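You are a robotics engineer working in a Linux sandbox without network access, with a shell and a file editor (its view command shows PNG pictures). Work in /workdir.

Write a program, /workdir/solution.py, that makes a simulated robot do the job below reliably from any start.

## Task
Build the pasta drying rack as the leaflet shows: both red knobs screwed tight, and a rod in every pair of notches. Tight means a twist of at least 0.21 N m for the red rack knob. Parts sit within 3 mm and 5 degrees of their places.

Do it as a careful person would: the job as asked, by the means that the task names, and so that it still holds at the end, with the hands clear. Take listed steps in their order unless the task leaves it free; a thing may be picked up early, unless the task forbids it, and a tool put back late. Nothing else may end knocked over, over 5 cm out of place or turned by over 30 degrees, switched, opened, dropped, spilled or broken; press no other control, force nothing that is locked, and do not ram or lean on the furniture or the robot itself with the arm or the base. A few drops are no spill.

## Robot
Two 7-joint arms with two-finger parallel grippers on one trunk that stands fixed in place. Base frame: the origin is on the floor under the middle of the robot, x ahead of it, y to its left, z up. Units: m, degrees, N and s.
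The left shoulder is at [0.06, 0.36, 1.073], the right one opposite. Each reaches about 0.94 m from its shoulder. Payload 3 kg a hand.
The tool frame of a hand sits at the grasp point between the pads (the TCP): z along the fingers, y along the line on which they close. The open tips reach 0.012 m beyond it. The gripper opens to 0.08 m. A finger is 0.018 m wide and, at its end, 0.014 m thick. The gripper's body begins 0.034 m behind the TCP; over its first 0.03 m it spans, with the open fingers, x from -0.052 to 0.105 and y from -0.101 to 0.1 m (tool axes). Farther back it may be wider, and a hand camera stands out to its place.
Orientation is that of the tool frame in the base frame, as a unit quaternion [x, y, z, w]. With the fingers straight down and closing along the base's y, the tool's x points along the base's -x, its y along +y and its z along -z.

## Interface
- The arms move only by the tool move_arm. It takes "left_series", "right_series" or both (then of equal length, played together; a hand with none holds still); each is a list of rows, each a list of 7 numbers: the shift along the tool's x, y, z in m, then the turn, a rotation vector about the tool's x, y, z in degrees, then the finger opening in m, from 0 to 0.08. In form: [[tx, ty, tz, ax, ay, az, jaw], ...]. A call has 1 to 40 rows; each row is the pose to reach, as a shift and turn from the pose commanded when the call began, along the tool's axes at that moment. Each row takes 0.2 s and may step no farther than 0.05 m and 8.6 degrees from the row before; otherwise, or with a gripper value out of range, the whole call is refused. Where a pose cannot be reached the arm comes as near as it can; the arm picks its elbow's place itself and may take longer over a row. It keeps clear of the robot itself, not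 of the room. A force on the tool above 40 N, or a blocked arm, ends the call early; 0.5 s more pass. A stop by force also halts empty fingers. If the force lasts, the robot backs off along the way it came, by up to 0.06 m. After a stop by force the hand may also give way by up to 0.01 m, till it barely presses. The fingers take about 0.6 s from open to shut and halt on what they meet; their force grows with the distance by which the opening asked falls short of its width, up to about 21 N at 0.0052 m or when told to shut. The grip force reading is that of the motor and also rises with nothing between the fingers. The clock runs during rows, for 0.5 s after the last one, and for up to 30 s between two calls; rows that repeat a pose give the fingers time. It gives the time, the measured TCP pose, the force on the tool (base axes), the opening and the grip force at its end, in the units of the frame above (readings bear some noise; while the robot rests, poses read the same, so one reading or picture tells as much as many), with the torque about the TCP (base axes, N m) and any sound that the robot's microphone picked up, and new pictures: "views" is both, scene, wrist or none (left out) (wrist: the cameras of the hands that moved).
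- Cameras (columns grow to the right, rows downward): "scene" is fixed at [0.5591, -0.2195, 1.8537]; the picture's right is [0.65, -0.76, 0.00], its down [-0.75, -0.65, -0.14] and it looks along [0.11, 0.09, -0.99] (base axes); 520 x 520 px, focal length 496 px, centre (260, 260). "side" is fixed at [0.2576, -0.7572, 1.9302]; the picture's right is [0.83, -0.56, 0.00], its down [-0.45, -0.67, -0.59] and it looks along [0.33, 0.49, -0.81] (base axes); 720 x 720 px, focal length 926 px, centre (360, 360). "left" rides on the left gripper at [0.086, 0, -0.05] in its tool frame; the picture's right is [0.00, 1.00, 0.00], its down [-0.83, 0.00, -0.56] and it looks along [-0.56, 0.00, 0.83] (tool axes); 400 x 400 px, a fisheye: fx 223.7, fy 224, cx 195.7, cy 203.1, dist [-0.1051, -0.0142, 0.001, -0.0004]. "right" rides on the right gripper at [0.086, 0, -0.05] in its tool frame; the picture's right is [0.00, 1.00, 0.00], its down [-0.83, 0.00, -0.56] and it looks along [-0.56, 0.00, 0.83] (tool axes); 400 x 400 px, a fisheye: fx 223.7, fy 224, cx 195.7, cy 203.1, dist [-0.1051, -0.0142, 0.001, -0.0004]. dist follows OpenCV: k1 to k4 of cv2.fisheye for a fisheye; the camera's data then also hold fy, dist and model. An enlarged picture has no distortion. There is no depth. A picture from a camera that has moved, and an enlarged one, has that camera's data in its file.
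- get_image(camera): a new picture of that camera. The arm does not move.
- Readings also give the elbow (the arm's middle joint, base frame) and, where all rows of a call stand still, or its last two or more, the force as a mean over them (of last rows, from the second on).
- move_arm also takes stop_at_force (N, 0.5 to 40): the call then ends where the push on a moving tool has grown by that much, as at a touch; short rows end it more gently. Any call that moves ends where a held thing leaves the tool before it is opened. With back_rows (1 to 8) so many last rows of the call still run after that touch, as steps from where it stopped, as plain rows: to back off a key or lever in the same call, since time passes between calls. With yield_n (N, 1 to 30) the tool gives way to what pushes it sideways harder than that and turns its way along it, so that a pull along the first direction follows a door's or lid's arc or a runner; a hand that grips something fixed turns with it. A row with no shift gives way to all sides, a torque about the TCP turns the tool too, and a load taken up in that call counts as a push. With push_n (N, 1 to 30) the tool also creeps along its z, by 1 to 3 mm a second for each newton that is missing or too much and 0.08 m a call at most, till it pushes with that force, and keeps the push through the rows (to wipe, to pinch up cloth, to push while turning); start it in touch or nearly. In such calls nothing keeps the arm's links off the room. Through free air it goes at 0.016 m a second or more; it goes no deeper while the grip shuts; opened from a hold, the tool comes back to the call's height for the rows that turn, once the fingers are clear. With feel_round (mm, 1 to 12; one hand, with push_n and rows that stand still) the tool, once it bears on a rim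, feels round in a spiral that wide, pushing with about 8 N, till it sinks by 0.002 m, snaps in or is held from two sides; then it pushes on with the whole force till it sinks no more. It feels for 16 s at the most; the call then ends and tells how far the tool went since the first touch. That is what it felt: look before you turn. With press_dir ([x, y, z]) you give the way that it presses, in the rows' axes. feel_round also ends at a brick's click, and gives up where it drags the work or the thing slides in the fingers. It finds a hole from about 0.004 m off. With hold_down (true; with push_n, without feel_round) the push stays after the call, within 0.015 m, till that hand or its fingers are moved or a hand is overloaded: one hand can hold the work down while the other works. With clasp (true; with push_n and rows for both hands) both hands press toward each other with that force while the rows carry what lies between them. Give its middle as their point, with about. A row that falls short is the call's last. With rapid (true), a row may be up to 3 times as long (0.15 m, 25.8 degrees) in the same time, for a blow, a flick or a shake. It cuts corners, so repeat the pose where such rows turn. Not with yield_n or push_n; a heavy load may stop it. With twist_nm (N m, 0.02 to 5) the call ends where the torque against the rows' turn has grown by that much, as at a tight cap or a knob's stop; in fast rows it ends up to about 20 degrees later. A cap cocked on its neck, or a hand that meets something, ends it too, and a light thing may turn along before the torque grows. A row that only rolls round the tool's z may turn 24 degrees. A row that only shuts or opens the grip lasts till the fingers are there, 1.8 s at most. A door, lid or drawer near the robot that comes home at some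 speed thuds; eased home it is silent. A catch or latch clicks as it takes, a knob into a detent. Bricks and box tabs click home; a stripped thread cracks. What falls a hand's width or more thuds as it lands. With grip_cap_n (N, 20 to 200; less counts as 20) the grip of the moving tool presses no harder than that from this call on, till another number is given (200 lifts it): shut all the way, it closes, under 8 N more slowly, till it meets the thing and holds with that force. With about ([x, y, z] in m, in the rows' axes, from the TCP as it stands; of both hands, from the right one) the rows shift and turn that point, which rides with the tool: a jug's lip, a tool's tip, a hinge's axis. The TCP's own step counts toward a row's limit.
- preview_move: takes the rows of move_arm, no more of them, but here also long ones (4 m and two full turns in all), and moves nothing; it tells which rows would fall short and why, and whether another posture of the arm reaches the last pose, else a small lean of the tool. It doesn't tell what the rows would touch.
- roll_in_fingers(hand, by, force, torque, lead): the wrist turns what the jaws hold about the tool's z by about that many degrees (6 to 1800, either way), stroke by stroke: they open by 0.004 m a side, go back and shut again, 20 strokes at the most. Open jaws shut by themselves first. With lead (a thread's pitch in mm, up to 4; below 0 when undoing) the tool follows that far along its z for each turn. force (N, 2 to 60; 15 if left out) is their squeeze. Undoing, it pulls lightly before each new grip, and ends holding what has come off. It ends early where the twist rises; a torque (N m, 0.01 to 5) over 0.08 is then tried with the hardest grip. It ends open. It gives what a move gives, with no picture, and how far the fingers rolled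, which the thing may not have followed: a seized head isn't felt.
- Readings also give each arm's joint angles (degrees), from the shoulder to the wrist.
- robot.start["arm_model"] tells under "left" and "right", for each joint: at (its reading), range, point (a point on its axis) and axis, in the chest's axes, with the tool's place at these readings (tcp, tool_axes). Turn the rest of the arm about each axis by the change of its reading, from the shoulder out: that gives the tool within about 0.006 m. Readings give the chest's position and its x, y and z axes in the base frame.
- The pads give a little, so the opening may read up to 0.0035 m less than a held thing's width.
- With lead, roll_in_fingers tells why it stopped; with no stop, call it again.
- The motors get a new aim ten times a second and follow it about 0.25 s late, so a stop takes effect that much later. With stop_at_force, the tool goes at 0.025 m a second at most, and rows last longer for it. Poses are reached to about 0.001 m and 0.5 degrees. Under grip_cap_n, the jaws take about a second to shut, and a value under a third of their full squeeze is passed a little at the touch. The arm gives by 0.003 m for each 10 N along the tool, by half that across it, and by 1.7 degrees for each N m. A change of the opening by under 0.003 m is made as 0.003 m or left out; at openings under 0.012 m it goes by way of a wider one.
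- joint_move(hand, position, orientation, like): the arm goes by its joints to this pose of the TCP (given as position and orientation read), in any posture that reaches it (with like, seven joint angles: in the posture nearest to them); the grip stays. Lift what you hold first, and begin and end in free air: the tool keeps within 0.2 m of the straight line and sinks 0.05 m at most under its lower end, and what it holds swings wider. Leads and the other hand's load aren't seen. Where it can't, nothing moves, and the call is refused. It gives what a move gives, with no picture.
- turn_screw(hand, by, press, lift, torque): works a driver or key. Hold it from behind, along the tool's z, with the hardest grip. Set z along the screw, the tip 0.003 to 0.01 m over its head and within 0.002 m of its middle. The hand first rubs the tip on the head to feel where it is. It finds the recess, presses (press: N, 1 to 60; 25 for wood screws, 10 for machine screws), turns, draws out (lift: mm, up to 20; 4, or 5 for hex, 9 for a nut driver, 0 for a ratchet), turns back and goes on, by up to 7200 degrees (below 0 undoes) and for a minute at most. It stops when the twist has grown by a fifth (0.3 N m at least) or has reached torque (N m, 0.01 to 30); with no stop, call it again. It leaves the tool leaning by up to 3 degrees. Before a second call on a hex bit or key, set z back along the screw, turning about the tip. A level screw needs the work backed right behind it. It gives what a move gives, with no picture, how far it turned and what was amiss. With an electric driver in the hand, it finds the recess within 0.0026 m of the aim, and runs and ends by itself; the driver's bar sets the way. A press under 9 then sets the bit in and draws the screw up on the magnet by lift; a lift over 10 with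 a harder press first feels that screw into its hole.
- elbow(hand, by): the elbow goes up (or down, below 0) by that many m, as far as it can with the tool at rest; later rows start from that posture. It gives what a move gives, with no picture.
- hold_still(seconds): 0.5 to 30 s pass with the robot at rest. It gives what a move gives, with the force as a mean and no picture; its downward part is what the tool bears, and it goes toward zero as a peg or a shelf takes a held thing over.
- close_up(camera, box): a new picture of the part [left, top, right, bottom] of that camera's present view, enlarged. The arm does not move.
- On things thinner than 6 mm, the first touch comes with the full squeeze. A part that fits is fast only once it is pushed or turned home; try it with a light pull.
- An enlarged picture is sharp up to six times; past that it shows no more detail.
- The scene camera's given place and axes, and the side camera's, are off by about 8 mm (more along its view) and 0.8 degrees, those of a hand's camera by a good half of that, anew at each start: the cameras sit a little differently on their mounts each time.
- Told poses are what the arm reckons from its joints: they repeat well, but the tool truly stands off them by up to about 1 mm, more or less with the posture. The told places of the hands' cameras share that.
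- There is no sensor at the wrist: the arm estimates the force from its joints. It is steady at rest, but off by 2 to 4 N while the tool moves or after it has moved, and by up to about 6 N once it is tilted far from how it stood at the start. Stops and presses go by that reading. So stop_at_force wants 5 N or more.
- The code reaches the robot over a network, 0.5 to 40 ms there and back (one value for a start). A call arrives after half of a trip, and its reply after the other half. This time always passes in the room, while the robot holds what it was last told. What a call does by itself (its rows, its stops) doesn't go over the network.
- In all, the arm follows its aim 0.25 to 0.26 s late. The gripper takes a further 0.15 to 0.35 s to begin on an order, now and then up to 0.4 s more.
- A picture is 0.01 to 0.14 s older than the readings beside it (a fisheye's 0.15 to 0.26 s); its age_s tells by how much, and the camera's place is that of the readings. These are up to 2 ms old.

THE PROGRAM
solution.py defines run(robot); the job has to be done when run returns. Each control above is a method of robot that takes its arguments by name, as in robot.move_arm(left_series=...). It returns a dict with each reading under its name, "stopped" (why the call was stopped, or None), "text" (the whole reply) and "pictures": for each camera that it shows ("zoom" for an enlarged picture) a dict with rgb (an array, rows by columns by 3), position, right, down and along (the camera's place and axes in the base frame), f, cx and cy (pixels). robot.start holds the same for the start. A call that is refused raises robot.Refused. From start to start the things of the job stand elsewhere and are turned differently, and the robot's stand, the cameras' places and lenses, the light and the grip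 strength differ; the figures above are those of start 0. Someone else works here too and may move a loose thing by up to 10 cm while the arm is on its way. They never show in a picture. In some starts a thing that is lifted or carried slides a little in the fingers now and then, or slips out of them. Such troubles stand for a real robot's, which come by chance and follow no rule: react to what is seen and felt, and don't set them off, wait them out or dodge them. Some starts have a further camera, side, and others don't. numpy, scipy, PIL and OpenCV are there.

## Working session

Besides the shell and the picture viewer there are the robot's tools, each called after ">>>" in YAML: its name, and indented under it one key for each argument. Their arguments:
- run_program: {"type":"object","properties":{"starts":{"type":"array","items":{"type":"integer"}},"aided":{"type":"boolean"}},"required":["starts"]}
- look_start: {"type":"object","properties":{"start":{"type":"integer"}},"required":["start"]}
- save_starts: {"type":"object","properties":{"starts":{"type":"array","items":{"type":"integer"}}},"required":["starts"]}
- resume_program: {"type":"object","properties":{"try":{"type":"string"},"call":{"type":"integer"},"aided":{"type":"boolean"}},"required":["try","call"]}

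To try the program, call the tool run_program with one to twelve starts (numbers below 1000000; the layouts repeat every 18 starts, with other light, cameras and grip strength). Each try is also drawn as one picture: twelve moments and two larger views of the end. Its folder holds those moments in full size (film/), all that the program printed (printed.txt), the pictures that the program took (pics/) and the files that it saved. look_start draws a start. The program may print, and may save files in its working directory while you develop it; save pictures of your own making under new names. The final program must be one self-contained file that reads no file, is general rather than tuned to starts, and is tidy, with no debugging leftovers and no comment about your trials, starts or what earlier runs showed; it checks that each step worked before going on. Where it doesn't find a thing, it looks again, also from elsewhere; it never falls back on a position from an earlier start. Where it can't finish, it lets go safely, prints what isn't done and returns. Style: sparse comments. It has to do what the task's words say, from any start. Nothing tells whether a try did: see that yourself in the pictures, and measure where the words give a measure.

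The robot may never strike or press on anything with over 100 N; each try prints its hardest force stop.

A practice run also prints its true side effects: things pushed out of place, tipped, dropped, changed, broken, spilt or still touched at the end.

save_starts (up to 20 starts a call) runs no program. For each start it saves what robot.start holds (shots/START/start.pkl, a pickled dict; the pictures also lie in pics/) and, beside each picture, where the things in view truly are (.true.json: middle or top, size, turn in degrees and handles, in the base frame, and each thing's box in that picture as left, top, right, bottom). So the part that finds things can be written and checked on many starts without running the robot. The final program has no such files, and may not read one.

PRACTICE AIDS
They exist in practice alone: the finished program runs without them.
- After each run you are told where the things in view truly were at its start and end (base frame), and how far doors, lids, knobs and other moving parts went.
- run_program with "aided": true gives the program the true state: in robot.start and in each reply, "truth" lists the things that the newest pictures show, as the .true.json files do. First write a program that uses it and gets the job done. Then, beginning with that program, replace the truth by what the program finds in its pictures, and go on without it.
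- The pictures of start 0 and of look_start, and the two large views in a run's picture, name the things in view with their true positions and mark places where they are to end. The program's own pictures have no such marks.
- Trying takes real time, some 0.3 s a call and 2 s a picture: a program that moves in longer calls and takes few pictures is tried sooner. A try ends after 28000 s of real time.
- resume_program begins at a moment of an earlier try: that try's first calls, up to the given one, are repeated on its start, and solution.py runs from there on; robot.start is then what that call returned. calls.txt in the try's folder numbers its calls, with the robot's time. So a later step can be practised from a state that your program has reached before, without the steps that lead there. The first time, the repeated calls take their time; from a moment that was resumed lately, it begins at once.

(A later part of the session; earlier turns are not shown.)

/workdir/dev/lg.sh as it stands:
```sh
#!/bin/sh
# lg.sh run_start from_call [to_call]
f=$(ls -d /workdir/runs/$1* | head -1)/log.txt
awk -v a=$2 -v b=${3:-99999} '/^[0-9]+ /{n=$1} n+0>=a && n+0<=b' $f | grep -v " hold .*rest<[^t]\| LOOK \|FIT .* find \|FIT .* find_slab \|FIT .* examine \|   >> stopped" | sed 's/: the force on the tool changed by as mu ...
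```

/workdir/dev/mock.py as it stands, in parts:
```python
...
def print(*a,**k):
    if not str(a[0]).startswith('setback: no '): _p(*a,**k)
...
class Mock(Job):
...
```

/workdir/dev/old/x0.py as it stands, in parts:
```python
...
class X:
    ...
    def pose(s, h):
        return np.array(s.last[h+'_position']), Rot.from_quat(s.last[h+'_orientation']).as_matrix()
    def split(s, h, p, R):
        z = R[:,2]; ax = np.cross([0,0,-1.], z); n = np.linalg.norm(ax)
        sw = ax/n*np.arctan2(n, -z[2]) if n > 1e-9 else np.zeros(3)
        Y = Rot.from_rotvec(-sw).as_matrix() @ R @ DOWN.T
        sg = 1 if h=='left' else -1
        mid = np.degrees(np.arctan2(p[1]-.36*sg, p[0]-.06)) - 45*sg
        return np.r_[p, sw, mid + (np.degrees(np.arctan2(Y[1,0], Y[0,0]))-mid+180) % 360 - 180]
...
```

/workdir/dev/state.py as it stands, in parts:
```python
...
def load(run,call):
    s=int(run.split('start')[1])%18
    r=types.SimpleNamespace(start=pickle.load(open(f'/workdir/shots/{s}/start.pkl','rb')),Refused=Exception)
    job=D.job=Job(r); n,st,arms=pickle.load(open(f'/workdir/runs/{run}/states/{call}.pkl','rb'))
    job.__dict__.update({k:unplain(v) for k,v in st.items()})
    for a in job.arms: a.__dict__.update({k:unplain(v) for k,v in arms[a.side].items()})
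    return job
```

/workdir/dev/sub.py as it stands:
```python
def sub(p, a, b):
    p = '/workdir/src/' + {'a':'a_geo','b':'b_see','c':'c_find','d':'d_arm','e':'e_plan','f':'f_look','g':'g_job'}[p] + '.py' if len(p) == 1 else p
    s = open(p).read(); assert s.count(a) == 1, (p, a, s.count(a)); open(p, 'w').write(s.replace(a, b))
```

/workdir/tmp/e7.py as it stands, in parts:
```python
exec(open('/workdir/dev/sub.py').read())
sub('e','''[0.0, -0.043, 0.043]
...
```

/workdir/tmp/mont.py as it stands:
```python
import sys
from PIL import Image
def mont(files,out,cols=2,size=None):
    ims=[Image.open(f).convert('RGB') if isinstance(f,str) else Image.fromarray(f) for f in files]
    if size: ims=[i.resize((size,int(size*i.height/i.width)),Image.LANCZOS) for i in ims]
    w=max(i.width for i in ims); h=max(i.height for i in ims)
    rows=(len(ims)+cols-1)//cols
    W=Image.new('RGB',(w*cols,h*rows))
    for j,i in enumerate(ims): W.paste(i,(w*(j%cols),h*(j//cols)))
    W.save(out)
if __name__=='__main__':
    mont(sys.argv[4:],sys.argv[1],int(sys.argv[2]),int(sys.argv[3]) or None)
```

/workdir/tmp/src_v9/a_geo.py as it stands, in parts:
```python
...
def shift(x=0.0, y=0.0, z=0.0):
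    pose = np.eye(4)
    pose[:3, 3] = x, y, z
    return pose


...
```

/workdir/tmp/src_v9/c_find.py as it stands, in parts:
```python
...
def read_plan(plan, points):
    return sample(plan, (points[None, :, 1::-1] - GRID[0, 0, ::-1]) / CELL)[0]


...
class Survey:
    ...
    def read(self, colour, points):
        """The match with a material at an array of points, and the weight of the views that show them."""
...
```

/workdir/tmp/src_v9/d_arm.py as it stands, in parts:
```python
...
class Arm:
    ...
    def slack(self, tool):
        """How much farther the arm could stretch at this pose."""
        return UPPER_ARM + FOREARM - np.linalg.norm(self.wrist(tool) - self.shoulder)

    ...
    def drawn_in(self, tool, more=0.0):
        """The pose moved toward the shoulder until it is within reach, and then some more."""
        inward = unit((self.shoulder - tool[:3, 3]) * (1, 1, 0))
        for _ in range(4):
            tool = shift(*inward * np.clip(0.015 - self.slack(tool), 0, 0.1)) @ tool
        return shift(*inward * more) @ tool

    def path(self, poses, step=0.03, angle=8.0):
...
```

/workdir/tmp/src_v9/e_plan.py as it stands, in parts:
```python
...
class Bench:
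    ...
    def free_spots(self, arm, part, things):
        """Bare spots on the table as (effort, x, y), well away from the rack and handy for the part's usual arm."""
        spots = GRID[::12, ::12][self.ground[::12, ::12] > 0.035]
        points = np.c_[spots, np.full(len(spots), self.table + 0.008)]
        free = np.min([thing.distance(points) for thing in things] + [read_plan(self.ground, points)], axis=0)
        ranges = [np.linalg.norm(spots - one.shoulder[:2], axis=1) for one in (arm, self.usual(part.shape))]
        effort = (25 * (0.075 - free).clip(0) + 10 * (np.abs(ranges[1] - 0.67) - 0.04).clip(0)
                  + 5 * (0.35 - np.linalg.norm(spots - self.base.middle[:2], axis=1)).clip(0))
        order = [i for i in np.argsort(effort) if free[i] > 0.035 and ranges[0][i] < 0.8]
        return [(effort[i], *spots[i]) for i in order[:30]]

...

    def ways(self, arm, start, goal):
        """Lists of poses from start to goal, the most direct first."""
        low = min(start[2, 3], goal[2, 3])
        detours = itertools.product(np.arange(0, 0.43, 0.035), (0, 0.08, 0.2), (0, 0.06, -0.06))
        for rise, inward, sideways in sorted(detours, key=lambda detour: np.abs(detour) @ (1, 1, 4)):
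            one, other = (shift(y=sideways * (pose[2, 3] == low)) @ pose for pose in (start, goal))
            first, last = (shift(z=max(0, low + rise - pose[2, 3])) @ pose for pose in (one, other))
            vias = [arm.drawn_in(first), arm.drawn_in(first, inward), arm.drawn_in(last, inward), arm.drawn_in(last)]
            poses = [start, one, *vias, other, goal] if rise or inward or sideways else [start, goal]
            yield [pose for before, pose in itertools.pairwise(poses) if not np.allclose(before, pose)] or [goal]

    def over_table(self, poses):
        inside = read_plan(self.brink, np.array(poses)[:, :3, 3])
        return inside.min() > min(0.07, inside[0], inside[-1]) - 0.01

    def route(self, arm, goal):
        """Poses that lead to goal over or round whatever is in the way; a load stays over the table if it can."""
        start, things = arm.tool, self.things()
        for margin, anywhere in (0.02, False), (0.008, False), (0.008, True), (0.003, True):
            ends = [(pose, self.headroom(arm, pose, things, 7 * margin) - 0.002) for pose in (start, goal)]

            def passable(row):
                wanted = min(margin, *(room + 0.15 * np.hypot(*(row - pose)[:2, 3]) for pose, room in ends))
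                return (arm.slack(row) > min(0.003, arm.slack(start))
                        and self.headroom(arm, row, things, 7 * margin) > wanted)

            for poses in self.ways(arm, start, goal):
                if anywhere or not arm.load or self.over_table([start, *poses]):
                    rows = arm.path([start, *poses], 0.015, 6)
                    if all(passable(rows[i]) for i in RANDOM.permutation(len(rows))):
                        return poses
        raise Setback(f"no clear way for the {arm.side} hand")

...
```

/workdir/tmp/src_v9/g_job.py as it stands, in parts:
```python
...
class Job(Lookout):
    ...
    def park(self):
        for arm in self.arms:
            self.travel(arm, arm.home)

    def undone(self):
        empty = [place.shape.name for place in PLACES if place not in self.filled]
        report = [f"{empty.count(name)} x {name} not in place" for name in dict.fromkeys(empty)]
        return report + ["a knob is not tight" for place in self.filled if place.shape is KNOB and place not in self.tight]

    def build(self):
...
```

```bash
cd /workdir; W=170 sh dev/lg.sh 048_start48 245 290; ls runs/048_start48 runs/048_start48/film | head -40; cat dev/mock.py | head -150
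```

```text
   FIT rail [51] check_load 0.95 mid [ 0.6979 -0.0103  0.9699] yaw155.2 tilt0.4 moved [ 0.2  0.   0.1 -0.1 -0.1 -0.4] err [-0.1  0.7  0.9] true yaw -115.0 tilt 1
   FIT rail [51,52] check_load 0.95 mid [ 0.6979 -0.0104  0.9699] yaw155.2 tilt0.4 moved [ 0.  -0.1  0.1  0.   0.   0. ] err [-0.1  0.6  0.9] true yaw -115.0 tilt 1
   FIT upright [51,53] check_target 0.90 mid [ 0.6815 -0.0419  0.8503] yaw65.3 tilt0.4 moved [-0.  -0.2  0.   0.1 -0.4  0.8] err [ 0.5  0.1 -0.4] true yaw -115.0 tilt 0
249 t426 L 5 settle<bring<set_rail<fill  [ 0.6816 -0.043   0.9753] yaw-25.3 sl8 F [1.0,-1.9,-2.8] T [0.14,0.0,-0.12] gap 0.0257 38.1 q 24 35 11 84 -9 53 12
250 t428 L 3 settle<bring<insert<set_rail  [ 0.6815 -0.0432  0.9568] yaw-24.9 sl8 F [1.0,-1.8,-2.7] T [0.07,0.21,-0.13] gap 0.0257 38.2 q 24 37 10 84 -9 51 13
251 t428 L 2 settle<bring<insert<set_rail  [ 0.6813 -0.0422  0.9567] yaw-24.9 sl7 F [1.3,-1.5,-3.2] T [0.07,0.15,-0.11] gap 0.0257 37.6 q 24 37 10 84 -9 52 13
252 t429 L 2 settle<bring<insert<set_rail  [ 0.6824 -0.0428  0.9572] yaw-24.9 sl8 F [1.7,-1.3,-3.4] T [0.09,0.15,-0.11] gap 0.0257 38.0 q 24 37 10 84 -9 51 13
253 t430 L 2 settle<bring<insert<set_rail  [ 0.6811 -0.0424  0.9562] yaw-25.4 sl8 F [1.3,-0.6,-1.7] T [-0.02,0.04,-0.08] gap 0.0257 37.4 q 24 36 10 85 -9 50 13
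254 t432 L 4 lower<insert<set_rail<fill {'saf': 6} [ 0.6815 -0.0424  0.9476] yaw-25.4 sl8 F [0.9,-1.0,0.0] T [-0.01,0.05,-0.03] gap 0.0257 37.8 q 24 37 10 85 -9 50 13
255 t433 L 5 lower<insert<set_rail<fill {'saf': 10} [ 0.6815 -0.0428  0.9379] yaw-25.4 sl8 F [-1.1,-1.4,7.1] T [0.24,0.06,-0.05] gap 0.0257 38.2 q 24 38 10 85 -10 48 13
256 t434 L 1 set_rail<fill  [ 0.6819 -0.043   0.938 ] yaw-25.8 sl8 F [-1.7,-0.3,8.1] T [0.23,0.05,-0.05] gap 0.0257 37.5 q 24 38 10 85 -10 48 12
257 t435 L 1 grip<withdraw<release<set_rail  [ 0.6818 -0.043   0.938 ] yaw-25.8 sl8 F [-1.7,-0.2,-0.5] T [0.1,-0.13,0.01] gap 0.0357 0.2 q 24 38 10 85 -10 48 12
258 t437 L 7 withdraw<release<set_rail<fill  [ 0.6723 -0.0383  1.0029] yaw-25.8 sl8 F [-0.3,-2.1,-1.8] T [0.09,-0.02,-0.02] gap 0.0357 0.1 q 24 31 11 86 -8 54 12
== advance call 258 real 499 []
== mount call 258 real 499 ['place3']
259 t441 L 16 tr<clamp<take<fill  [0.8119 0.5602 0.8281] yaw-7.7 sl8 F [1.9,-1.7,-0.4] T [0.04,0.19,-0.14] gap 0.0357 0.0 q -17 55 2 70 1 46 -24
   FIT rail [54] confirm 0.93 mid [0.819  0.5585 0.7497] yaw172.4 tilt0.0 moved [-0.4  0.   0.3  0.  -0.  -0. ] err [0.  0.5 0.7] true yaw 82.0 tilt 0
262 t444 L 4 settle<clamp<take<fill  [0.8152 0.559  0.786 ] yaw-7.7 sl8 F [2.4,-2.4,-2.0] T [0.21,0.28,0.02] gap 0.0357 0.1 q -16 60 2 68 1 43 -24
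263 t444 L 2 settle<clamp<take<fill  [0.8152 0.5591 0.786 ] yaw-7.7 sl8 F [2.4,-2.5,-2.1] T [0.23,0.27,0.02] gap 0.0357 0.1 q -16 60 2 68 1 43 -24
264 t445 L 2 settle<clamp<take<fill  [0.8148 0.5584 0.7842] yaw-7.4 sl8 F [0.8,-3.7,-1.9] T [0.29,0.01,-0.07] gap 0.0357 0.1 q -16 61 2 67 2 44 -24
265 t446 L 2 settle<clamp<take<fill  [0.8146 0.5597 0.7855] yaw-7.4 sl8 F [-0.2,-4.7,-2.1] T [0.4,-0.07,0.05] gap 0.0357 0.1 q -16 60 2 67 2 44 -24
266 t448 L 6 clamp<take<fill {'saf': 10} [0.8195 0.558  0.758 ] yaw-7.7 sl8 F [0.0,-1.0,-1.4] T [0.03,0.01,0.02] gap 0.0357 0.2 q -16 65 2 64 1 43 -24
267 t449 L 1 grip<clamp<take<fill  [0.8195 0.558  0.7579] yaw-7.7 sl8 F [0.2,-0.9,-1.0] T [0.01,-0.07,0.01] gap 0.0257 37.9 q -16 65 2 64 1 43 -24
268 t450 L 4 take<fill  [0.8196 0.5578 0.7932] yaw-7.7 sl8 F [0.5,-2.7,-3.1] T [0.3,-0.04,-0.13] gap 0.0257 38.0 q -16 60 2 66 1 45 -24
269 t455 L 19 tr<carry<set_rail<fill  [0.743  0.0886 0.9775] yaw-25.7 sl8 F [-0.8,-1.4,-3.1] T [0.1,-0.1,-0.07] gap 0.0257 38.5 q 13 34 10 85 -6 52 0
   FIT rail [55] check_load 0.96 mid [0.7422 0.0895 0.9691] yaw154.5 tilt0.2 moved [ 1.   0.1  0.3 -0.1 -0.1 -0.2] err [-0.8  0.5  0.1] true yaw 64.0 tilt 0
   FIT rail [55,56] check_load 0.95 mid [0.7422 0.0894 0.969 ] yaw154.5 tilt0.2 moved [ 0.  -0.1  0.1  0.   0.   0.1] err [-0.8  0.4 -0. ] true yaw 64.0 tilt 0
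   FIT upright [55,57] check_target 0.96 mid [0.7588 0.1203 0.8503] yaw63.6 tilt0.1 moved [-1.  -0.5 -0.   0.   0.1 -1. ] err [ 0.8  0.3 -0.5] true yaw -118.0 tilt 0
274 t458 L 5 settle<bring<set_rail<fill  [0.7595 0.1205 0.9753] yaw-26.1 sl8 F [-0.9,-1.7,-2.2] T [0.02,-0.07,-0.07] gap 0.0257 38.0 q 10 35 10 84 -6 52 -4
275 t459 L 2 settle<bring<set_rail<fill  [0.76   0.1202 0.976 ] yaw-26.9 sl8 F [-0.2,-2.4,-2.7] T [0.1,-0.09,-0.13] gap 0.0257 38.0 q 10 35 10 83 -5 53 -5
276 t460 L 2 settle<bring<set_rail<fill  [0.7594 0.1202 0.9751] yaw-26.5 sl8 F [-0.2,-2.0,-0.7] T [0.2,-0.06,-0.14] gap 0.0257 37.8 q 10 35 10 84 -6 53 -4
277 t461 L 2 settle<bring<set_rail<fill  [0.7595 0.1201 0.9753] yaw-26.5 sl8 F [-0.1,-2.0,-0.7] T [0.2,-0.06,-0.14] gap 0.0257 38.3 q 10 35 10 84 -6 53 -4
278 t462 L 3 settle<bring<insert<set_rail  [0.7601 0.1196 0.9576] yaw-26.5 sl8 F [1.6,-0.5,0.0] T [0.04,0.14,-0.03] gap 0.0257 38.5 q 10 36 10 84 -6 51 -4
279 t463 L 2 settle<bring<insert<set_rail  [0.7601 0.1196 0.9575] yaw-26.5 sl8 F [1.7,-0.5,0.0] T [0.04,0.14,-0.03] gap 0.0257 37.7 q 10 36 10 84 -6 51 -4
280 t464 L 2 settle<bring<insert<set_rail  [0.7599 0.1203 0.9571] yaw-26.5 sl8 F [2.0,-0.4,0.3] T [0.09,0.19,-0.12] gap 0.0257 38.3 q 10 36 10 84 -6 51 -4
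281 t465 L 4 lower<insert<set_rail<fill {'saf': 6} [0.7602 0.1206 0.9476] yaw-26.7 sl8 F [1.2,0.5,-0.3] T [-0.03,0.11,-0.05] gap 0.0257 37.8 q 10 37 10 85 -6 50 -4
282 t466 L 5 lower<insert<set_rail<fill {'saf': 10} [0.7604 0.1202 0.9381] yaw-26.7 sl8 F [-1.0,-1.0,6.4] T [0.17,0.03,-0.05] gap 0.0257 38.0 q 10 38 10 85 -6 49 -4
283 t467 L 1 set_rail<fill  [0.7607 0.1199 0.9381] yaw-25.8 sl8 F [-0.8,-0.3,6.4] T [0.1,0.07,-0.1] gap 0.0257 38.4 q 10 38 9 85 -6 49 -3
284 t469 L 1 grip<withdraw<release<set_rail  [0.7606 0.1198 0.9381] yaw-25.8 sl8 F [1.2,-0.6,0.4] T [0.06,0.1,-0.05] gap 0.0357 0.2 q 10 38 9 85 -6 49 -3
285 t471 L 7 withdraw<release<set_rail<fill  [0.7504 0.125  1.003 ] yaw-25.8 sl8 F [-0.5,-0.3,-0.9] T [0.09,-0.07,-0.16] gap 0.0357 0.0 q 10 31 10 85 -5 55 -4
== advance call 285 real 547 []
== mount call 285 real 547 ['place4']
286 t474 L 15 tr<clamp<take<fill  [0.6275 0.6734 0.8253] yaw0.1 sl1 F [-0.7,-1.9,-1.9] T [0.15,-0.18,-0.08] gap 0.0387 0.0 q -25 36 -3 104 4 38 -31
   FIT knob [58] confirm 0.92 mid [0.6272 0.6736 0.751 ] yaw135.8 tilt0.3 moved [-0.2 -0.1  0.2 -0.  -0.1 -0.3] err [-0.8 -0.4 -0. ] true yaw 29.0 tilt 0
289 t477 L 4 settle<clamp<take<fill  [0.6274 0.6744 0.7847] yaw0.1 sl0 F [0.2,-2.1,0.5] T [0.23,0.02,-0.11] gap 0.0387 0.1 q -25 41 -3 103 4 35 -31
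290 t478 L 2 settle<clamp<take<fill  [0.6277 0.6731 0.785 ] yaw0.1 sl0 F [-0.1,-2.2,0.5] T [0.23,0.01,-0.08] gap 0.0387 0.0 q -25 41 -3 103 4 35 -31
runs/048_start48:
calls.txt
film
film.png
log.pkl
log.txt
pics
printed.txt
solution.py
states

runs/048_start48/film:
00_0s.png
01_23s.png
02_59s.png
03_101s.png
04_151s.png
05_193s.png
06_289s.png
07_362s.png
08_501s.png
09_622s.png
10_836s.png
11_893s.png
exec(open('/workdir/dev/lib.py').read())
import types, traceback
def true_parts(T):
    P=[]
    for n,ts in T.items():
      for t in ts:
        c=np.array(t['centre'])
        if 'upright' in n: P.append(Part(UPRIGHT,flat(*c,t['yaw'])@shift(z=-.0795)))
        if 'rail' in n: P.append(Part(RAIL,flat(*c,t['yaw']+90)@turn(x=t['tilt'])@shift(z=-.009)))
        if 'knob' in n: P.append(Part(KNOB,flat(*c,t['yaw'])@turn(x=t['tilt'])@shift(z=-.011)))
        if 'drying rod' in n: P.append(Part(ROD,flat(*c,t['yaw'])@turn(x=t['tilt'])))
    return P
def fit(part,views,spread,frame=None,screens=()): return Part(part.shape,part.pose.copy()),1.0
Arm.look=lambda self,*a,**k: types.SimpleNamespace(eye=(self.tool@self.mount)[:3,3])
_p=print
def print(*a,**k):
    if not str(a[0]).startswith('setback: no '): _p(*a,**k)
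class R:
    class Refused(Exception): pass
class Mock(Job):
    def __init__(self,s):
        r=R(); r.start=pickle.load(open(f'/workdir/shots/{s}/start.pkl','rb')); self.s=s
        super().__init__(r); self.readings=dict(r.start,text=''); self.rows=0; self.notes=[]; self.first=True; self.worst=1; self.t0=time.time()
    def call(self,name,**a):
        for arm in self.arms:
            rows=a.get(arm.side+'_series')
            if rows:
                T=arm.tool; self.rows+=len(rows)+2.5
                for r in rows: self.worst=min(self.worst,arm.slack(T@twist(np.array(r[:6]))))
                P=T@twist(np.array(rows[-1][:6]))
                self.readings[arm.side+'_position']=P[:3,3]; self.readings[arm.side+'_orientation']=Rotation.from_matrix(P[:3,:3]).as_quat()
                self.readings[arm.side+'_finger_gap']=rows[-1][6] or self.width
        return dict(stopped=None,text='')
    def review(self):
        self.sweep()
        if not self.first: return
        self.first=False
        T=truth_of(self.s); self.table=.74; self.loose=true_parts(T); b=T['pasta rack base'][0]
        self.base=Part(BASE,flat(*b['centre'],b['yaw'])@shift(z=.015))
        U=sorted([p.middle for p in self.loose if p.shape is UPRIGHT],key=lambda m:m[0])
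        self.board=Part(BOARD,flat(*U[0][:2],.756,heading(U[1]-U[0]))@shift(-.015,.06))
        rods=[p for p in self.loose if p.shape is ROD]
        self.tray=Part(TRAY,flat(*np.mean([r.middle for r in rods],axis=0)[:2],.744,90+heading(rods[0].pose[:3,2])))
        left=self.tray.middle[1]+1.08
        self.brink=np.float32(np.minimum(GRID[...,0]-.552,min(left,.74)-GRID[...,1])); self.ground=np.float32(np.minimum(self.brink,np.minimum(.98-GRID[...,0],GRID[...,1]+.3)))
        if os.environ.get('LIE'):
            shape=SH[os.environ['LIE']]; rng=np.random.default_rng(self.s+int(os.environ.get('SEED',0))); self.loose.remove(next(p for p in self.loose if p.shape is shape))
            while True:
                x,y,yaw=rng.uniform((.62,.05,0),(.85,.52,360)) if shape is not ROD else rng.uniform((.62,-.35,0),(.85,.1,360))
                A=attitudes(shape,yaw); p=self.laid(resting(shape,A[rng.integers(len(A))],x,y,self.floor(x,y)))
                if min(t.distance(apply(p.pose,shape.cover)).min() for t in self.loose if t.standing)>.002: break
            self.loose.append(p); self.notes.append('LIE(%.2f,%.2f,%.3f yaw%d tilt%d)'%(*p.middle,yaw,p.tilt))
        for p in self.loose:
            if p.shape in (RAIL,KNOB): self.view_of(p,.18 if p.shape is KNOB else .27)
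    def examine(self,part):
        self.view_of(part,.18 if part.shape is KNOB else .27)
        x,y,_=part.middle
        if part.shape is KNOB:
            A=turn() if part.tilt<40 else turn(x=180) if part.tilt>150 else turn(z=heading(part.pose[:3,2]))@turn(y=90)
            part.put(resting(KNOB,A,x,y,.74).pose)
        elif getattr(self,'rolling',0):
            slab=min(self.slabs[:2],key=lambda s:s.range_of(x,y)); A=turn(z=heading(part.pose[:3,0])); n=A[:3,1]*np.sign(A[:3,1]@(part.middle-slab.middle))
            x,y=(part.middle+n*(.015-slab.range_of(x,y)))[:2]
            part.put(resting(RAIL,A@turn(x=90*np.sign(A[:3,1]@n)),x,y,.74).pose)
        elif getattr(self,'tipping',0): part.put(resting(RAIL,turn(z=heading(part.pose[:3,0]))@turn(x=90*(part.tilt>135)),x,y,.74).pose)
        elif self.floor(x,y)==.74: part.put(shift(z=.74-part.lowest)@part.pose)
    def slide(self,r):
        self.width=0; low=Arm.lower; Arm.lower=lambda a,d,f: low(a,.006,f) or True
        ok=super().slide(r); Arm.lower=low
        if ok: self.notes.append('slide')
        return ok
    def roll(self,r):
        self.rolling=1; ok=super().roll(r); self.rolling=0
        if ok: self.notes.append('roll(%.2f,%.2f)'%tuple(self.loose[-1].middle[:2]))
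        return ok
    def tip(self,r):
        self.tipping=1; ok=super().tip(r); self.tipping=0
        if ok: self.notes.append('tip')
        return ok
    def take(self,arm,part,hold):
        self.width=np.mean(WIDTHS[part.shape]); super().take(arm,part,hold); self.pick='%s%s%d'%(part.shape.name[:3],arm.side[0].upper(),slant(hold))
    def release(self,arm,*a):
        if len(self.notes)>int(os.environ.get("N",32)) or time.time()-self.t0>120: raise KeyboardInterrupt
        self.notes.append(self.pick+'>%d'%slant(arm.tool)+('@%.2f,%.2f'%tuple(arm.tool[:2,3]) if arm.tool[2,3]<.8 else '')); return super().release(arm,*a)
    def screw(self,arm,place,axis,idle):
        arm.grip(.038); arm.move(shift(z=.05)@arm.tool); self.tight.add(place); self.notes.append(self.pick)
    def inspect_rack(self): self.rack_view(self.left); self.view_of(Part(BASE, self.base.pose @ shift(z=0.1)), 0.36, (0, -17), self.left)
    def tow(self):
        self.width=.022; plan=self.plan_tow
        def p():
            r=plan()
            if r: 
                L=[untwist(inverse(self.base.pose)@r[3][i]) for i in (3,7,11)]; run=(inverse(r[3][3])@r[3][7])[:2,3]
                self.notes.append('[%s sl%d hole%+.2f turn%d run(%.3f,%.3f) turn%d]'%(r[0].side[0],slant(r[2]),(inverse(self.base.pose)@r[1].pose)[0,3],L[0][5],*run,L[2][5]-L[1][5]))
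            return r
        self.plan_tow=p; ok=super().tow(); del self.plan_tow
        if ok: self.notes.append('tow(%.3f,%.3f,%d)'%(*self.base.middle[:2],heading(self.base.pose[:3,0])))
        return ok
for s in eval(sys.argv[1]):
    t=time.time(); m=Mock(s)
    try: m.build(); m.park()
    except KeyboardInterrupt: pass
    except Exception: traceback.print_exc()
    P=TowPlanner(m)
    print(s,m.undone() or 'OK','cpu %d sim %d short %.3f slack %.3f'%(time.time()-t,m.rows*.2,P.lacking,m.worst),' '.join(n for n in m.notes if not os.environ.get('LIE') or os.environ.get('ALL') or n[:3] in ('LIE','sli','tip','rol',os.environ['LIE'][:3])),flush=True)
    if m.undone(): cv2.imwrite('/workdir/tmp/stuck_%d_%s.png'%(s,os.environ.get('SEED',0)),topview(m)[...,::-1])
```

View /workdir/runs/048_start48/film/04_151s.png

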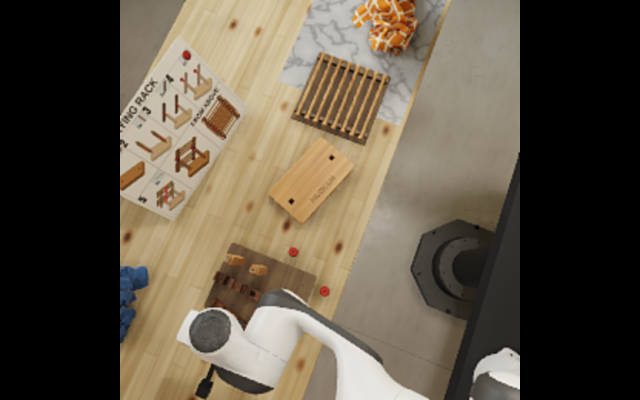

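```bash
cd /workdir; sed -n 246,290p runs/048_start48/log.txt | cut -c1-150; grep -n "def topview" -A28 dev/lib.py
```

```text
== set_aside call 71 real 174 ['knob[0.7262 0.2413 0.7516]']
72 t162 move L 18 travel<clamp<take<set_aside  [0.6962 0.2414 0.8212] yaw0.0 sl25 F [0.2, -2.7, -0.7] T [0.28, -0.01, 0.05] gap 0.039 0.1 q 18 34 -9 1
73 t163 hold L 0 rest<confirm<clamp<take  [0.6961 0.2414 0.821 ] yaw-0.1 sl25 F [0.5, -2.8, -0.7] T [0.27, 0.04, 0.07] gap 0.039 0.1 q 18 34 -9 120 -1
74 LOOK 19 confirm<clamp<take<set_aside f1104
   FIT knob [19] confirm 0.98 mid [0.7253 0.2411 0.7516] yaw0.6 tilt179.7 moved [-0.9 -0.2 -0.  -0.4 -0.1  0. ] err [-0.7  0.1  0.6] true yaw 106.0 ti
75 t164 move L 4 settle<clamp<take<set_aside  [0.7134 0.2409 0.7834] yaw0.0 sl25 F [1.4, -0.8, 1.7] T [0.11, 0.26, 0.06] gap 0.039 0.1 q 16 41 -7 115 
76 t166 move L 6 clamp<take<set_aside<right_up {'stop_at_force': 10} [0.7247 0.2417 0.7585] yaw-0.0 sl25 F [0.7, -3.6, 1.5] T [0.33, 0.04, 0.04] gap 0
77 t167 move L 1 grip<clamp<take<set_aside  [0.7248 0.2417 0.7585] yaw0.0 sl25 F [0.5, -3.5, 1.6] T [0.32, 0.08, 0.02] gap 0.0262 37.9 q 16 46 -7 110 
78 t169 move L 4 take<set_aside<right_up  [0.7257 0.2417 0.7929] yaw0.0 sl25 F [-2.6, -2.9, 0.2] T [0.19, -0.11, 0.11] gap 0.0262 38.0 q 15 41 -6 113 
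79 t173 move L 18 travel<put_down<set_aside<right_up  [0.6523 0.6238 0.7949] yaw-40.0 sl47 F [-3.7, 0.2, 0.9] T [-0.11, -0.3, -0.39] gap 0.0262 38.2 q
80 t174 hold L 0 rest<put_down<set_aside<right_up  [0.6518 0.6238 0.794 ] yaw-40.0 sl47 F [-3.8, 0.5, 0.1] T [-0.15, -0.34, -0.28] gap 0.0262 37.9 q -
81 LOOK 20 put_down<set_aside<right_up f677
   FIT knob [20] check_load 0.68 mid [0.6464 0.6283 0.7895] yaw-37.2 tilt102.9 moved [-1.7 -0.1  2.7  0.2  5.  -0.1] err [-0.6  0.3 -0.5] true yaw 58.
82 t177 move L 12 lower<put_down<set_aside<right_up {'stop_at_force': 6} [0.6523 0.6233 0.7601] yaw-39.9 sl47 F [-2.8, -0.6, 2.6] T [-0.01, -0.14, -0.
83 t178 move L 1 grip<withdraw<release<put_down  [0.6522 0.6234 0.7578] yaw-39.9 sl47 F [-2.5, 0.6, 0.0] T [-0.18, -0.25, -0.25] gap 0.0393 0.1 q -6 6
84 t180 move L 7 withdraw<release<put_down<set_aside  [0.6914 0.5906 0.8057] yaw-39.9 sl47 F [-3.7, 0.9, 0.2] T [-0.16, -0.14, -0.28] gap 0.0393 0.0 q
85 t182 move L 8 travel<view_of<examine<follow  [0.6362 0.6338 0.8492] yaw-30.3 sl0 F [1.4, -1.5, -1.0] T [0.11, 0.05, -0.08] gap 0.0795 0.1 q -27 32 
86 t183 hold L 0 rest<view_of<examine<follow  [0.6361 0.6342 0.849 ] yaw-30.3 sl1 F [0.5, -0.9, -1.5] T [0.12, -0.09, -0.04] gap 0.0795 0.0 q -27 32 2
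87 LOOK 21 view_of<examine<follow<set_aside f1042
   FIT knob [21] examine 0.93 mid [0.6519 0.6243 0.7538] yaw-13.4 tilt90.5 moved [ 2.  -1.8 -1.  -0.1 -0.6  1.7] err [-0.1  0.3  0.8] true yaw 51.0 ti
   FIT knob [21] examine 0.93 mid [0.6523 0.6241 0.7533] yaw14.7 tilt90.4 moved [ 0.4 -0.2 -0.5  0.3 -0.   0.1] err [0.3 0.1 0.3] true yaw 51.0 tilt 9
== advance call 87 real 215 []
== set_aside call 87 real 215 ['knob[0.5989 0.3113 0.7517]']
88 t188 move L 9 travel<clamp<take<set_aside  [0.5704 0.3104 0.8228] yaw0.6 sl25 F [2.7, -1.3, -2.3] T [0.16, 0.3, -0.08] gap 0.0395 0.0 q 9 22 0 147 
89 t189 hold L 0 rest<confirm<clamp<take  [0.5707 0.3108 0.8229] yaw0.4 sl25 F [2.4, -2.0, -1.5] T [0.09, 0.18, -0.01] gap 0.0395 0.0 q 9 22 0 147 16 
90 LOOK 22 confirm<clamp<take<set_aside f1090
   FIT knob [22] confirm 0.97 mid [0.598  0.3115 0.7519] yaw-0.5 tilt179.6 moved [-0.9  0.2  0.2 -0.2 -0.1 -0.1] err [-1.   0.5  0.9] true yaw -18.0 t
91 t190 move L 4 settle<clamp<take<set_aside  [0.5866 0.3113 0.7836] yaw0.0 sl25 F [0.3, -1.4, -0.2] T [0.17, 0.09, -0.03] gap 0.0395 0.0 q 7 30 1 141
92 t191 move L 2 settle<clamp<take<set_aside  [0.5866 0.3113 0.7838] yaw0.0 sl25 F [0.4, -1.4, -0.2] T [0.18, 0.1, -0.03] gap 0.0395 0.0 q 7 30 1 141 
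93 t192 move L 2 settle<clamp<take<set_aside  [0.5853 0.3119 0.7839] yaw0.0 sl25 F [0.5, -0.7, 0.0] T [0.04, 0.1, -0.04] gap 0.0395 0.1 q 7 30 1 142 1
94 t193 move L 2 settle<clamp<take<set_aside  [0.5859 0.3116 0.7833] yaw0.0 sl25 F [0.5, -0.5, 0.2] T [0.07, 0.08, 0.02] gap 0.0395 0.0 q 7 30 1 141 1
95 t195 move L 6 clamp<take<set_aside<right_up {'stop_at_force': 10} [0.5983 0.3115 0.7572] yaw-0.1 sl25 F [-0.4, 1.5, -0.9] T [-0.09, 0.03, -0.11] ga
96 t196 move L 1 grip<clamp<take<set_aside  [0.5983 0.3116 0.7578] yaw-0.2 sl25 F [-1.0, 0.8, -1.5] T [-0.07, -0.2, -0.15] gap 0.0262 37.9 q 7 35 1 13
97 t197 move L 4 take<set_aside<right_up  [0.5979 0.3117 0.7931] yaw-0.1 sl25 F [-0.4, -1.7, -1.6] T [0.05, -0.07, 0.02] gap 0.0262 37.9 q 9 29 0 140 
98 t199 move L 16 travel<put_down<set_aside<right_up  [0.6046 0.4015 0.8281] yaw-8.9 sl14 F [1.0, -1.4, 0.5] T [0.05, 0.06, -0.01] gap 0.0 29.6 q 20 2
   >> heard: thud
   >> stopped in row 5 (left hand): the held thing left the tool; the commanded pose is now the measured one
   STOPPED: stopped in row 5 (left hand): the held thing left the tool; the commanded pose is now the measured one
== SETBACK in set_aside stopped in row 5 (left hand): the held thing left the tool; the commanded pose is now the measured one
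== SETBACK in advance stopped in row 5 (left hand): the held thing left the tool; the commanded pose is now the measured one
PRINT setback: stopped in row 5 (left hand): the held thing left the tool; the commanded pose is now the measured one
== let_go call 98 real 232 []
99 t200 move L 1 grip<let_go  [0.6045 0.4018 0.8279] yaw-8.8 sl14 F [0.2, -1.9, -0.6] T [0.23, 0.05, -0.09] gap 0.015 0.0 q 20 23 -21 135 7 10 -14
100 t202 move L 5 let_go  [0.5969 0.3966 0.8667] yaw-8.8 sl14 F [1.7, 0.0, -3.0] T [-0.04, 0.15, -0.11] gap 0.015 0.0 q 25 17 -27 138 2 14 -11
== review call 100 real 235 []
36:def topview(m,extra=(),S=700):
37-    im=np.full((int(.62*S),int(1.5*S),3),235,np.uint8)
38-    def px(P): P=np.atleast_2d(P); return np.int32(np.c_[(.85-P[:,1])*S,(1.08-P[:,0])*S])
39-    if m.ground is not None:
40-        g=px(GRID[m.ground>0]); ok=(g[:,0]>=0)&(g[:,0]<im.shape[1])&(g[:,1]>=0)&(g[:,1]<im.shape[0]); g=g[ok]
41-        mk=np.zeros(im.shape[:2],np.uint8); mk[g[:,1],g[:,0]]=1; im[cv2.dilate(mk,np.ones((2,2)))>0]=(225,215,170)
42-    col=dict(**{'shaded wood':(200,130,50)},wood=(220,150,70),dark=(90,70,60),stained=(140,110,90),brown=(110,50,30),red=(230,20,20))
43-    for t in sorted(list(m.things()),key=lambda t:t.high[2]):
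44-        for s in t.shape.solids: cv2.fillConvexPoly(im,cv2.convexHull(px(apply(t.pose,s.points))),col[t.shape.colour])
45-    for t in extra: cv2.polylines(im,[cv2.convexHull(px(t.corners))],True,(0,0,255),1)
46-    for a in m.arms: cv2.circle(im,tuple(map(int,px(a.shoulder)[0])),int(.78*S),(0,150,0),1)
47-    return im
```

```bash
cd /workdir; cat > tmp/e8.py <<'EOF'
exec(open('/workdir/dev/sub.py').read())
sub('e','''    def ways(self, arm, start, goal):
        """Lists of poses from start to goal, the most direct first."""
        low = min(start[2, 3], goal[2, 3])
        detours = itertools.product(np.arange(0, 0.43, 0.035), (0, 0.08, 0.2), (0, 0.06, -0.06))
        for rise, inward, sideways in sorted(detours, key=lambda detour: np.abs(detour) @ (1, 1, 4)):
            one, other = (shift(y=sideways * (pose[2, 3] == low)) @ pose for pose in (start, goal))
            first, last = (shift(z=max(0, low + rise - pose[2, 3])) @ pose for pose in (one, other))
            vias = [arm.drawn_in(first), arm.drawn_in(first, inward), arm.drawn_in(last, inward), arm.drawn_in(last)]
            poses = [start, one, *vias, other, goal] if rise or inward or sideways else [start, goal]
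            yield [pose for before, pose in itertools.pairwise(poses) if not np.allclose(before, pose)] or [goal]

    def over_table(self, poses):
        inside = read_plan(self.brink, np.array(poses)[:, :3, 3])
        return inside.min() > min(0.07, inside[0], inside[-1]) - 0.01

    def route(self, arm, goal):
        """Poses that lead to goal over or round whatever is in the way; a load stays over the table if it can."""
        start, things = arm.tool, self.things()
        for margin, anywhere in (0.02, False), (0.008, False), (0.008, True), (0.003, True):
''','''    def inland(self, poses):
        """The distances from the table's edge along a way."""
        stretches = [np.linspace(one, other, 1 + int(np.linalg.norm(other - one) / 0.01), endpoint=False)
                     for one, other in itertools.pairwise(np.array(poses)[:, :3, 3])]
        return read_plan(self.brink, np.vstack(stretches))

    def ways(self, arm, start, goal):
        """Ways from start to goal as (effort, whether a load stays over the table, poses)."""
        low, inwards = min(start[2, 3], goal[2, 3]), (0, 0.08, 0.2, -0.05, -0.1) if arm.load else (0, 0.08, 0.2)
        for rise, inward, sideways in itertools.product(np.arange(0, 0.43, 0.035), inwards, (0, 0.06, -0.06)):
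            one, other = (shift(y=sideways * (pose[2, 3] == low)) @ pose for pose in (start, goal))
            first, last = (shift(z=max(0, low + rise - pose[2, 3])) @ pose for pose in (one, other))
            vias = [arm.drawn_in(first), arm.drawn_in(first, inward), arm.drawn_in(last, inward), arm.drawn_in(last)]
            poses = [start, one, *vias, other, goal] if rise or inward or sideways else [start, goal]
            inside = self.inland(poses) if arm.load else np.ones(1)
            effort = rise + abs(inward) + 4 * abs(sideways) + 5 * (0.15 - inside).clip(0).mean()
            poses = [pose for before, pose in itertools.pairwise(poses) if not np.allclose(before, pose)] or [goal]
            yield effort, inside.min() > min(0.07, inside[0], inside[-1]) - 0.01, poses

    def route(self, arm, goal):
        """Poses that lead to goal over or round whatever is in the way; a load keeps away from the table's edge."""
        start, things = arm.tool, self.things()
        ways = sorted(self.ways(arm, start, goal), key=lambda way: way[0])
        for margin, anywhere in (0.02, False), (0.008, False), (0.008, True), (0.003, True):
''')
sub('e','''            for poses in self.ways(arm, start, goal):
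                if anywhere or not arm.load or self.over_table([start, *poses]):
''','''            for _, over_table, poses in ways:
                if over_table or anywhere:
''')
sub('e','''        effort = (25 * (0.075 - free).clip(0) + 10 * (np.abs(ranges[1] - 0.67) - 0.04).clip(0)
''','''        effort = (25 * (0.075 - free).clip(0) + 10 * (np.abs(ranges[1] - 0.67) - 0.04).clip(0)
                  + 6 * (0.16 - read_plan(self.brink, points)).clip(0)
''')
sub('d','''        for _ in range(4):
            tool = shift(*inward * np.clip(0.015 - self.slack(tool), 0, 0.1)) @ tool
        return shift(*inward * more) @ tool
''','''        tool = shift(*inward * min(more, 0)) @ tool
        for _ in range(4):
            tool = shift(*inward * np.clip(0.015 - self.slack(tool), 0, 0.1)) @ tool
        return shift(*inward * max(more, 0)) @ tool
''')
sub('d','''"""The pose moved toward the shoulder until it is within reach, and then some more."""''','''"""The pose moved toward the shoulder until it is within reach, and by so much more or less."""''')
EOF
python tmp/e8.py; cat >> dev/mock.py <<'EOF'
EOF
cat > tmp/expo.py <<'EOF'
src=open('/workdir/dev/mock.py').read().split('for s in eval')[0]
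exec(src)
old=Mock.route
def route(self,arm,goal):
    t=time.time(); poses=old(self,arm,goal); self.cpu=getattr(self,'cpu',0)+time.time()-t
    if arm.load:
        P=np.array(arm.path([arm.tool,*poses],.04))[:,:3,3]; d=read_plan(self.brink,P)
        if len(P)>2: self.risk=getattr(self,'risk',[])+[(arm.load.name,(.5*np.exp(-d/.06)).clip(max=1).mean(),len(P),P[:,2].max())]
    return poses
Mock.route=route
tot={}
for s in eval(sys.argv[1]):
    m=Mock(s)
    try: m.build(); m.park()
    except KeyboardInterrupt: pass
    r={}
    for n,v,l,z in m.risk: r[n]=r.get(n,0)+v; tot[n]=tot.get(n,0)+v
    print(s,m.undone() or 'OK','cpu %.0f sim %d'%(m.cpu,m.rows*.2),{k:round(float(v),2) for k,v in r.items()},'knob z',[round(float(z),2) for n,v,l,z in m.risk if n=='knob'],' '.join(n for n in m.notes if '@' in n),flush=True)
print(tot)
EOF
head -12 dev/lib.py
```

```text
import pickle, json, glob, sys, time, os
sys.path.insert(0,'/workdir/tmp')
from mont import mont
for f in sorted(glob.glob('/workdir/src/[a-z]_*.py')): exec(compile(open(f).read(), f, 'exec'))
np.set_printoptions(suppress=True, linewidth=200, precision=4)
def views_of(path):
    out=[]
    for e in pickle.load(open(path,'rb')):
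        if 'pic' not in e: continue
        v=View(e['pic'],e['tool'],e['mount'],[Part(FINGER,p) for p in e['screens']]); v.tag=e['tag']; v.mount=e['mount']; v.entry=e; out.append(v)
    return out
def truth_of(start):
```

```bash
cd /workdir; sed 's#/workdir/src/#/workdir/tmp/src_v9/#' dev/lib.py > tmp/lib_old.py; sed "s#exec(src)#exec(src.replace('dev/lib.py','tmp/lib_old.py'))#" tmp/expo.py > tmp/expo_old.py
(N=32 timeout 560 python tmp/expo.py "range(0,18)" > tmp/o1.txt 2>&1 &  N=32 timeout 560 python tmp/expo_old.py "range(0,18)" > tmp/o2.txt 2>&1; wait); cut -c1-210 tmp/o1.txt; echo; cut -c1-210 tmp/o2.txt
```

```text
0 OK cpu 9 sim 459 {'knob': 0.39, 'upright': 0.06, 'rail': 0.06, 'rod': 0.3} knob z [0.83, 1.01, 0.79, 0.8, 0.8, 1.0, 1.0] knoL25>46@0.70,0.53 knoL25>25@0.65,0.60 knoL0>0@0.72,0.51 knoL25>46@0.65,0.57 knoL25>46
1 OK cpu 8 sim 411 {'knob': 0.45, 'upright': 0.04, 'rail': 0.05, 'rod': 0.41} knob z [0.83, 1.0, 0.8, 1.0, 1.0] knoL25>46@0.63,0.65 knoL47>25@0.71,0.66 knoL25>46@0.63,0.65
2 OK cpu 8 sim 428 {'knob': 0.29, 'upright': 0.05, 'rail': 0.15, 'rod': 0.34} knob z [0.93, 0.8, 1.02, 1.0] knoL25>46@0.68,0.58 knoL25>46@0.72,0.57
3 OK cpu 8 sim 456 {'knob': 0.48, 'upright': 0.03, 'rail': 0.11, 'rod': 0.33} knob z [0.97, 0.8, 0.83, 1.0, 1.0] knoL47>25@0.65,0.66 knoL25>46@0.69,0.66 knoL0>0@0.62,0.68
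4 OK cpu 7 sim 384 {'upright': 0.04, 'knob': 0.17, 'rail': 0.09, 'rod': 0.39} knob z [0.83, 1.02, 1.0] knoL0>0@0.72,0.58
5 OK cpu 8 sim 427 {'rail': 0.07, 'knob': 0.22, 'upright': 0.03, 'rod': 0.22} knob z [0.83, 0.83, 1.02, 1.0] raiL8>8@0.72,0.58 knoL47>25@0.70,0.54 knoL25>46@0.62,0.55
6 OK cpu 7 sim 397 {'knob': 0.29, 'upright': 0.05, 'rail': 0.09, 'rod': 0.31} knob z [0.83, 0.8, 1.02, 1.0] knoL25>46@0.63,0.65 knoL25>46@0.70,0.61
7 OK cpu 7 sim 432 {'knob': 0.28, 'upright': 0.05, 'rail': 0.08, 'rod': 0.3} knob z [1.0, 0.8, 1.02, 1.0] knoL25>46@0.66,0.64 knoL25>46@0.68,0.65
8 OK cpu 7 sim 428 {'knob': 0.15, 'upright': 0.04, 'rail': 0.11, 'rod': 0.26} knob z [0.93, 0.83, 1.02, 1.0] knoL0>0@0.72,0.56 knoL25>46@0.72,0.57 raiL8>8@0.67,0.50
9 OK cpu 7 sim 432 {'knob': 0.18, 'upright': 0.03, 'rail': 0.11, 'rod': 0.25} knob z [0.97, 0.8, 1.02, 1.0] knoL25>46@0.72,0.60 knoL25>46@0.72,0.57 raiL38>37@0.65,0.50
10 OK cpu 8 sim 412 {'knob': 0.14, 'upright': 0.07, 'rail': 0.05, 'rod': 0.34} knob z [1.0, 0.8, 1.02, 1.0] knoL25>46@0.70,0.55 knoL25>46@0.72,0.53
11 OK cpu 6 sim 378 {'upright': 0.03, 'rail': 0.07, 'knob': 0.12, 'rod': 0.29} knob z [1.02, 1.02] 
12 OK cpu 8 sim 441 {'knob': 0.39, 'upright': 0.04, 'rail': 0.04, 'rod': 0.29} knob z [0.86, 0.83, 0.8, 0.83, 1.0, 1.0] knoL25>46@0.65,0.65 knoL25>46@0.75,0.62 knoL25>46@0.65,0.62 knoL25>46@0.74,0.59
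13 OK cpu 8 sim 422 {'knob': 0.32, 'upright': 0.03, 'rail': 0.08, 'rod': 0.32} knob z [1.0, 0.83, 1.0, 1.0] knoL47>25@0.65,0.63 knoL25>46@0.65,0.65
14 OK cpu 7 sim 363 {'upright': 0.04, 'rail': 0.06, 'knob': 0.12, 'rod': 0.34} knob z [1.02, 1.02] 
15 OK cpu 8 sim 417 {'upright': 0.02, 'knob': 0.16, 'rail': 0.07, 'rod': 0.28} knob z [0.94, 0.8, 1.02, 1.0] knoL0>25@0.72,0.59 knoL25>46@0.72,0.60
16 OK cpu 9 sim 438 {'knob': 0.3, 'upright': 0.08, 'rail': 0.08, 'rod': 0.35} knob z [1.0, 0.9, 0.8, 0.83, 1.0, 1.0] knoL25>46@0.65,0.60 knoL0>0@0.74,0.56 knoL25>46@0.67,0.62 knoL25>46@0.74,0.57
17 OK cpu 7 sim 360 {'upright': 0.07, 'rail': 0.08, 'knob': 0.11, 'rod': 0.34} knob z [1.02, 1.02] 
{'knob': np.float32(4.558171), 'upright': np.float32(0.80414313), 'rail': np.float32(1.4425349), 'rod': np.float32(5.6521845)}

0 OK cpu 2 sim 443 {'knob': 0.39, 'upright': 0.06, 'rail': 0.06, 'rod': 0.3} knob z [0.83, 1.01, 0.8, 0.83, 1.0, 1.0] knoL25>46@0.65,0.58 knoL25>25@0.69,0.48 knoL25>46@0.65,0.60 knoL25>46@0.72,0.50
1 OK cpu 1 sim 409 {'knob': 0.52, 'upright': 0.04, 'rail': 0.05, 'rod': 0.41} knob z [0.83, 0.83, 0.8, 1.0, 1.0] knoL25>46@0.63,0.65 knoL47>25@0.71,0.66 knoL25>46@0.63,0.65
2 OK cpu 1 sim 422 {'knob': 0.34, 'upright': 0.05, 'rail': 0.25, 'rod': 0.4} knob z [0.93, 0.8, 1.02, 1.0] knoL25>46@0.68,0.58 knoL25>46@0.70,0.60
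3 OK cpu 1 sim 452 {'knob': 0.51, 'upright': 0.03, 'rail': 0.18, 'rod': 0.38} knob z [0.97, 0.8, 0.83, 1.0, 1.0] knoL47>25@0.65,0.66 knoL25>46@0.69,0.66 knoL0>0@0.62,0.68
4 OK cpu 1 sim 384 {'upright': 0.04, 'knob': 0.25, 'rail': 0.09, 'rod': 0.39} knob z [0.83, 1.02, 1.0] knoL0>0@0.70,0.65
5 OK cpu 2 sim 425 {'rail': 0.07, 'knob': 0.4, 'upright': 0.03, 'rod': 0.22} knob z [0.83, 0.8, 1.02, 1.0] raiL8>8@0.72,0.58 knoL47>25@0.65,0.56 knoL25>46@0.62,0.55
6 OK cpu 1 sim 393 {'knob': 0.38, 'upright': 0.05, 'rail': 0.09, 'rod': 0.31} knob z [0.83, 0.8, 1.02, 1.0] knoL25>46@0.63,0.65 knoL25>46@0.65,0.65
7 OK cpu 2 sim 431 {'knob': 0.31, 'upright': 0.05, 'rail': 0.1, 'rod': 0.3} knob z [1.0, 0.8, 1.02, 1.0] knoL25>46@0.66,0.64 knoL25>46@0.68,0.65
8 OK cpu 2 sim 426 {'knob': 0.24, 'upright': 0.04, 'rail': 0.3, 'rod': 0.26} knob z [0.9, 0.8, 1.02, 1.0] knoL0>0@0.67,0.53 knoL25>46@0.68,0.55 raiL8>8@0.60,0.68
9 OK cpu 1 sim 427 {'knob': 0.24, 'upright': 0.03, 'rail': 0.16, 'rod': 0.25} knob z [0.83, 0.8, 1.02, 1.0] knoL25>46@0.70,0.65 knoL25>46@0.72,0.60 raiL38>37@0.60,0.52
10 OK cpu 1 sim 411 {'knob': 0.23, 'upright': 0.07, 'rail': 0.05, 'rod': 0.34} knob z [1.0, 0.8, 1.02, 1.0] knoL25>46@0.65,0.58 knoL25>46@0.68,0.53
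11 OK cpu 1 sim 374 {'upright': 0.03, 'rail': 0.09, 'knob': 0.14, 'rod': 0.34} knob z [1.02, 1.02] 
12 OK cpu 1 sim 435 {'knob': 0.45, 'upright': 0.04, 'rail': 0.04, 'rod': 0.29} knob z [0.86, 0.83, 0.8, 0.8, 1.0, 1.0] knoL25>46@0.65,0.65 knoL25>46@0.75,0.62 knoL25>46@0.65,0.65 knoL25>46@0.75,0.62
13 OK cpu 1 sim 421 {'knob': 0.35, 'upright': 0.03, 'rail': 0.08, 'rod': 0.32} knob z [1.0, 0.83, 1.0, 1.0] knoL47>25@0.65,0.63 knoL25>46@0.65,0.65
14 OK cpu 1 sim 362 {'upright': 0.04, 'rail': 0.06, 'knob': 0.16, 'rod': 0.34} knob z [1.02, 1.02] 
15 OK cpu 1 sim 415 {'upright': 0.02, 'knob': 0.28, 'rail': 0.07, 'rod': 0.3} knob z [0.94, 0.8, 1.02, 1.0] knoL0>25@0.65,0.66 knoL25>46@0.68,0.58
16 OK cpu 2 sim 436 {'knob': 0.34, 'upright': 0.08, 'rail': 0.08, 'rod': 0.36} knob z [1.0, 0.9, 0.8, 0.83, 1.0, 1.0] knoL25>46@0.65,0.60 knoL0>0@0.74,0.56 knoL25>46@0.65,0.65 knoL25>46@0.72,0.57
17 OK cpu 1 sim 358 {'upright': 0.07, 'rail': 0.08, 'knob': 0.15, 'rod': 0.34} knob z [1.02, 1.02] 
{'knob': np.float32(5.665772), 'upright': np.float32(0.80414313), 'rail': np.float32(1.9061484), 'rod': np.float32(5.8476734)}
```

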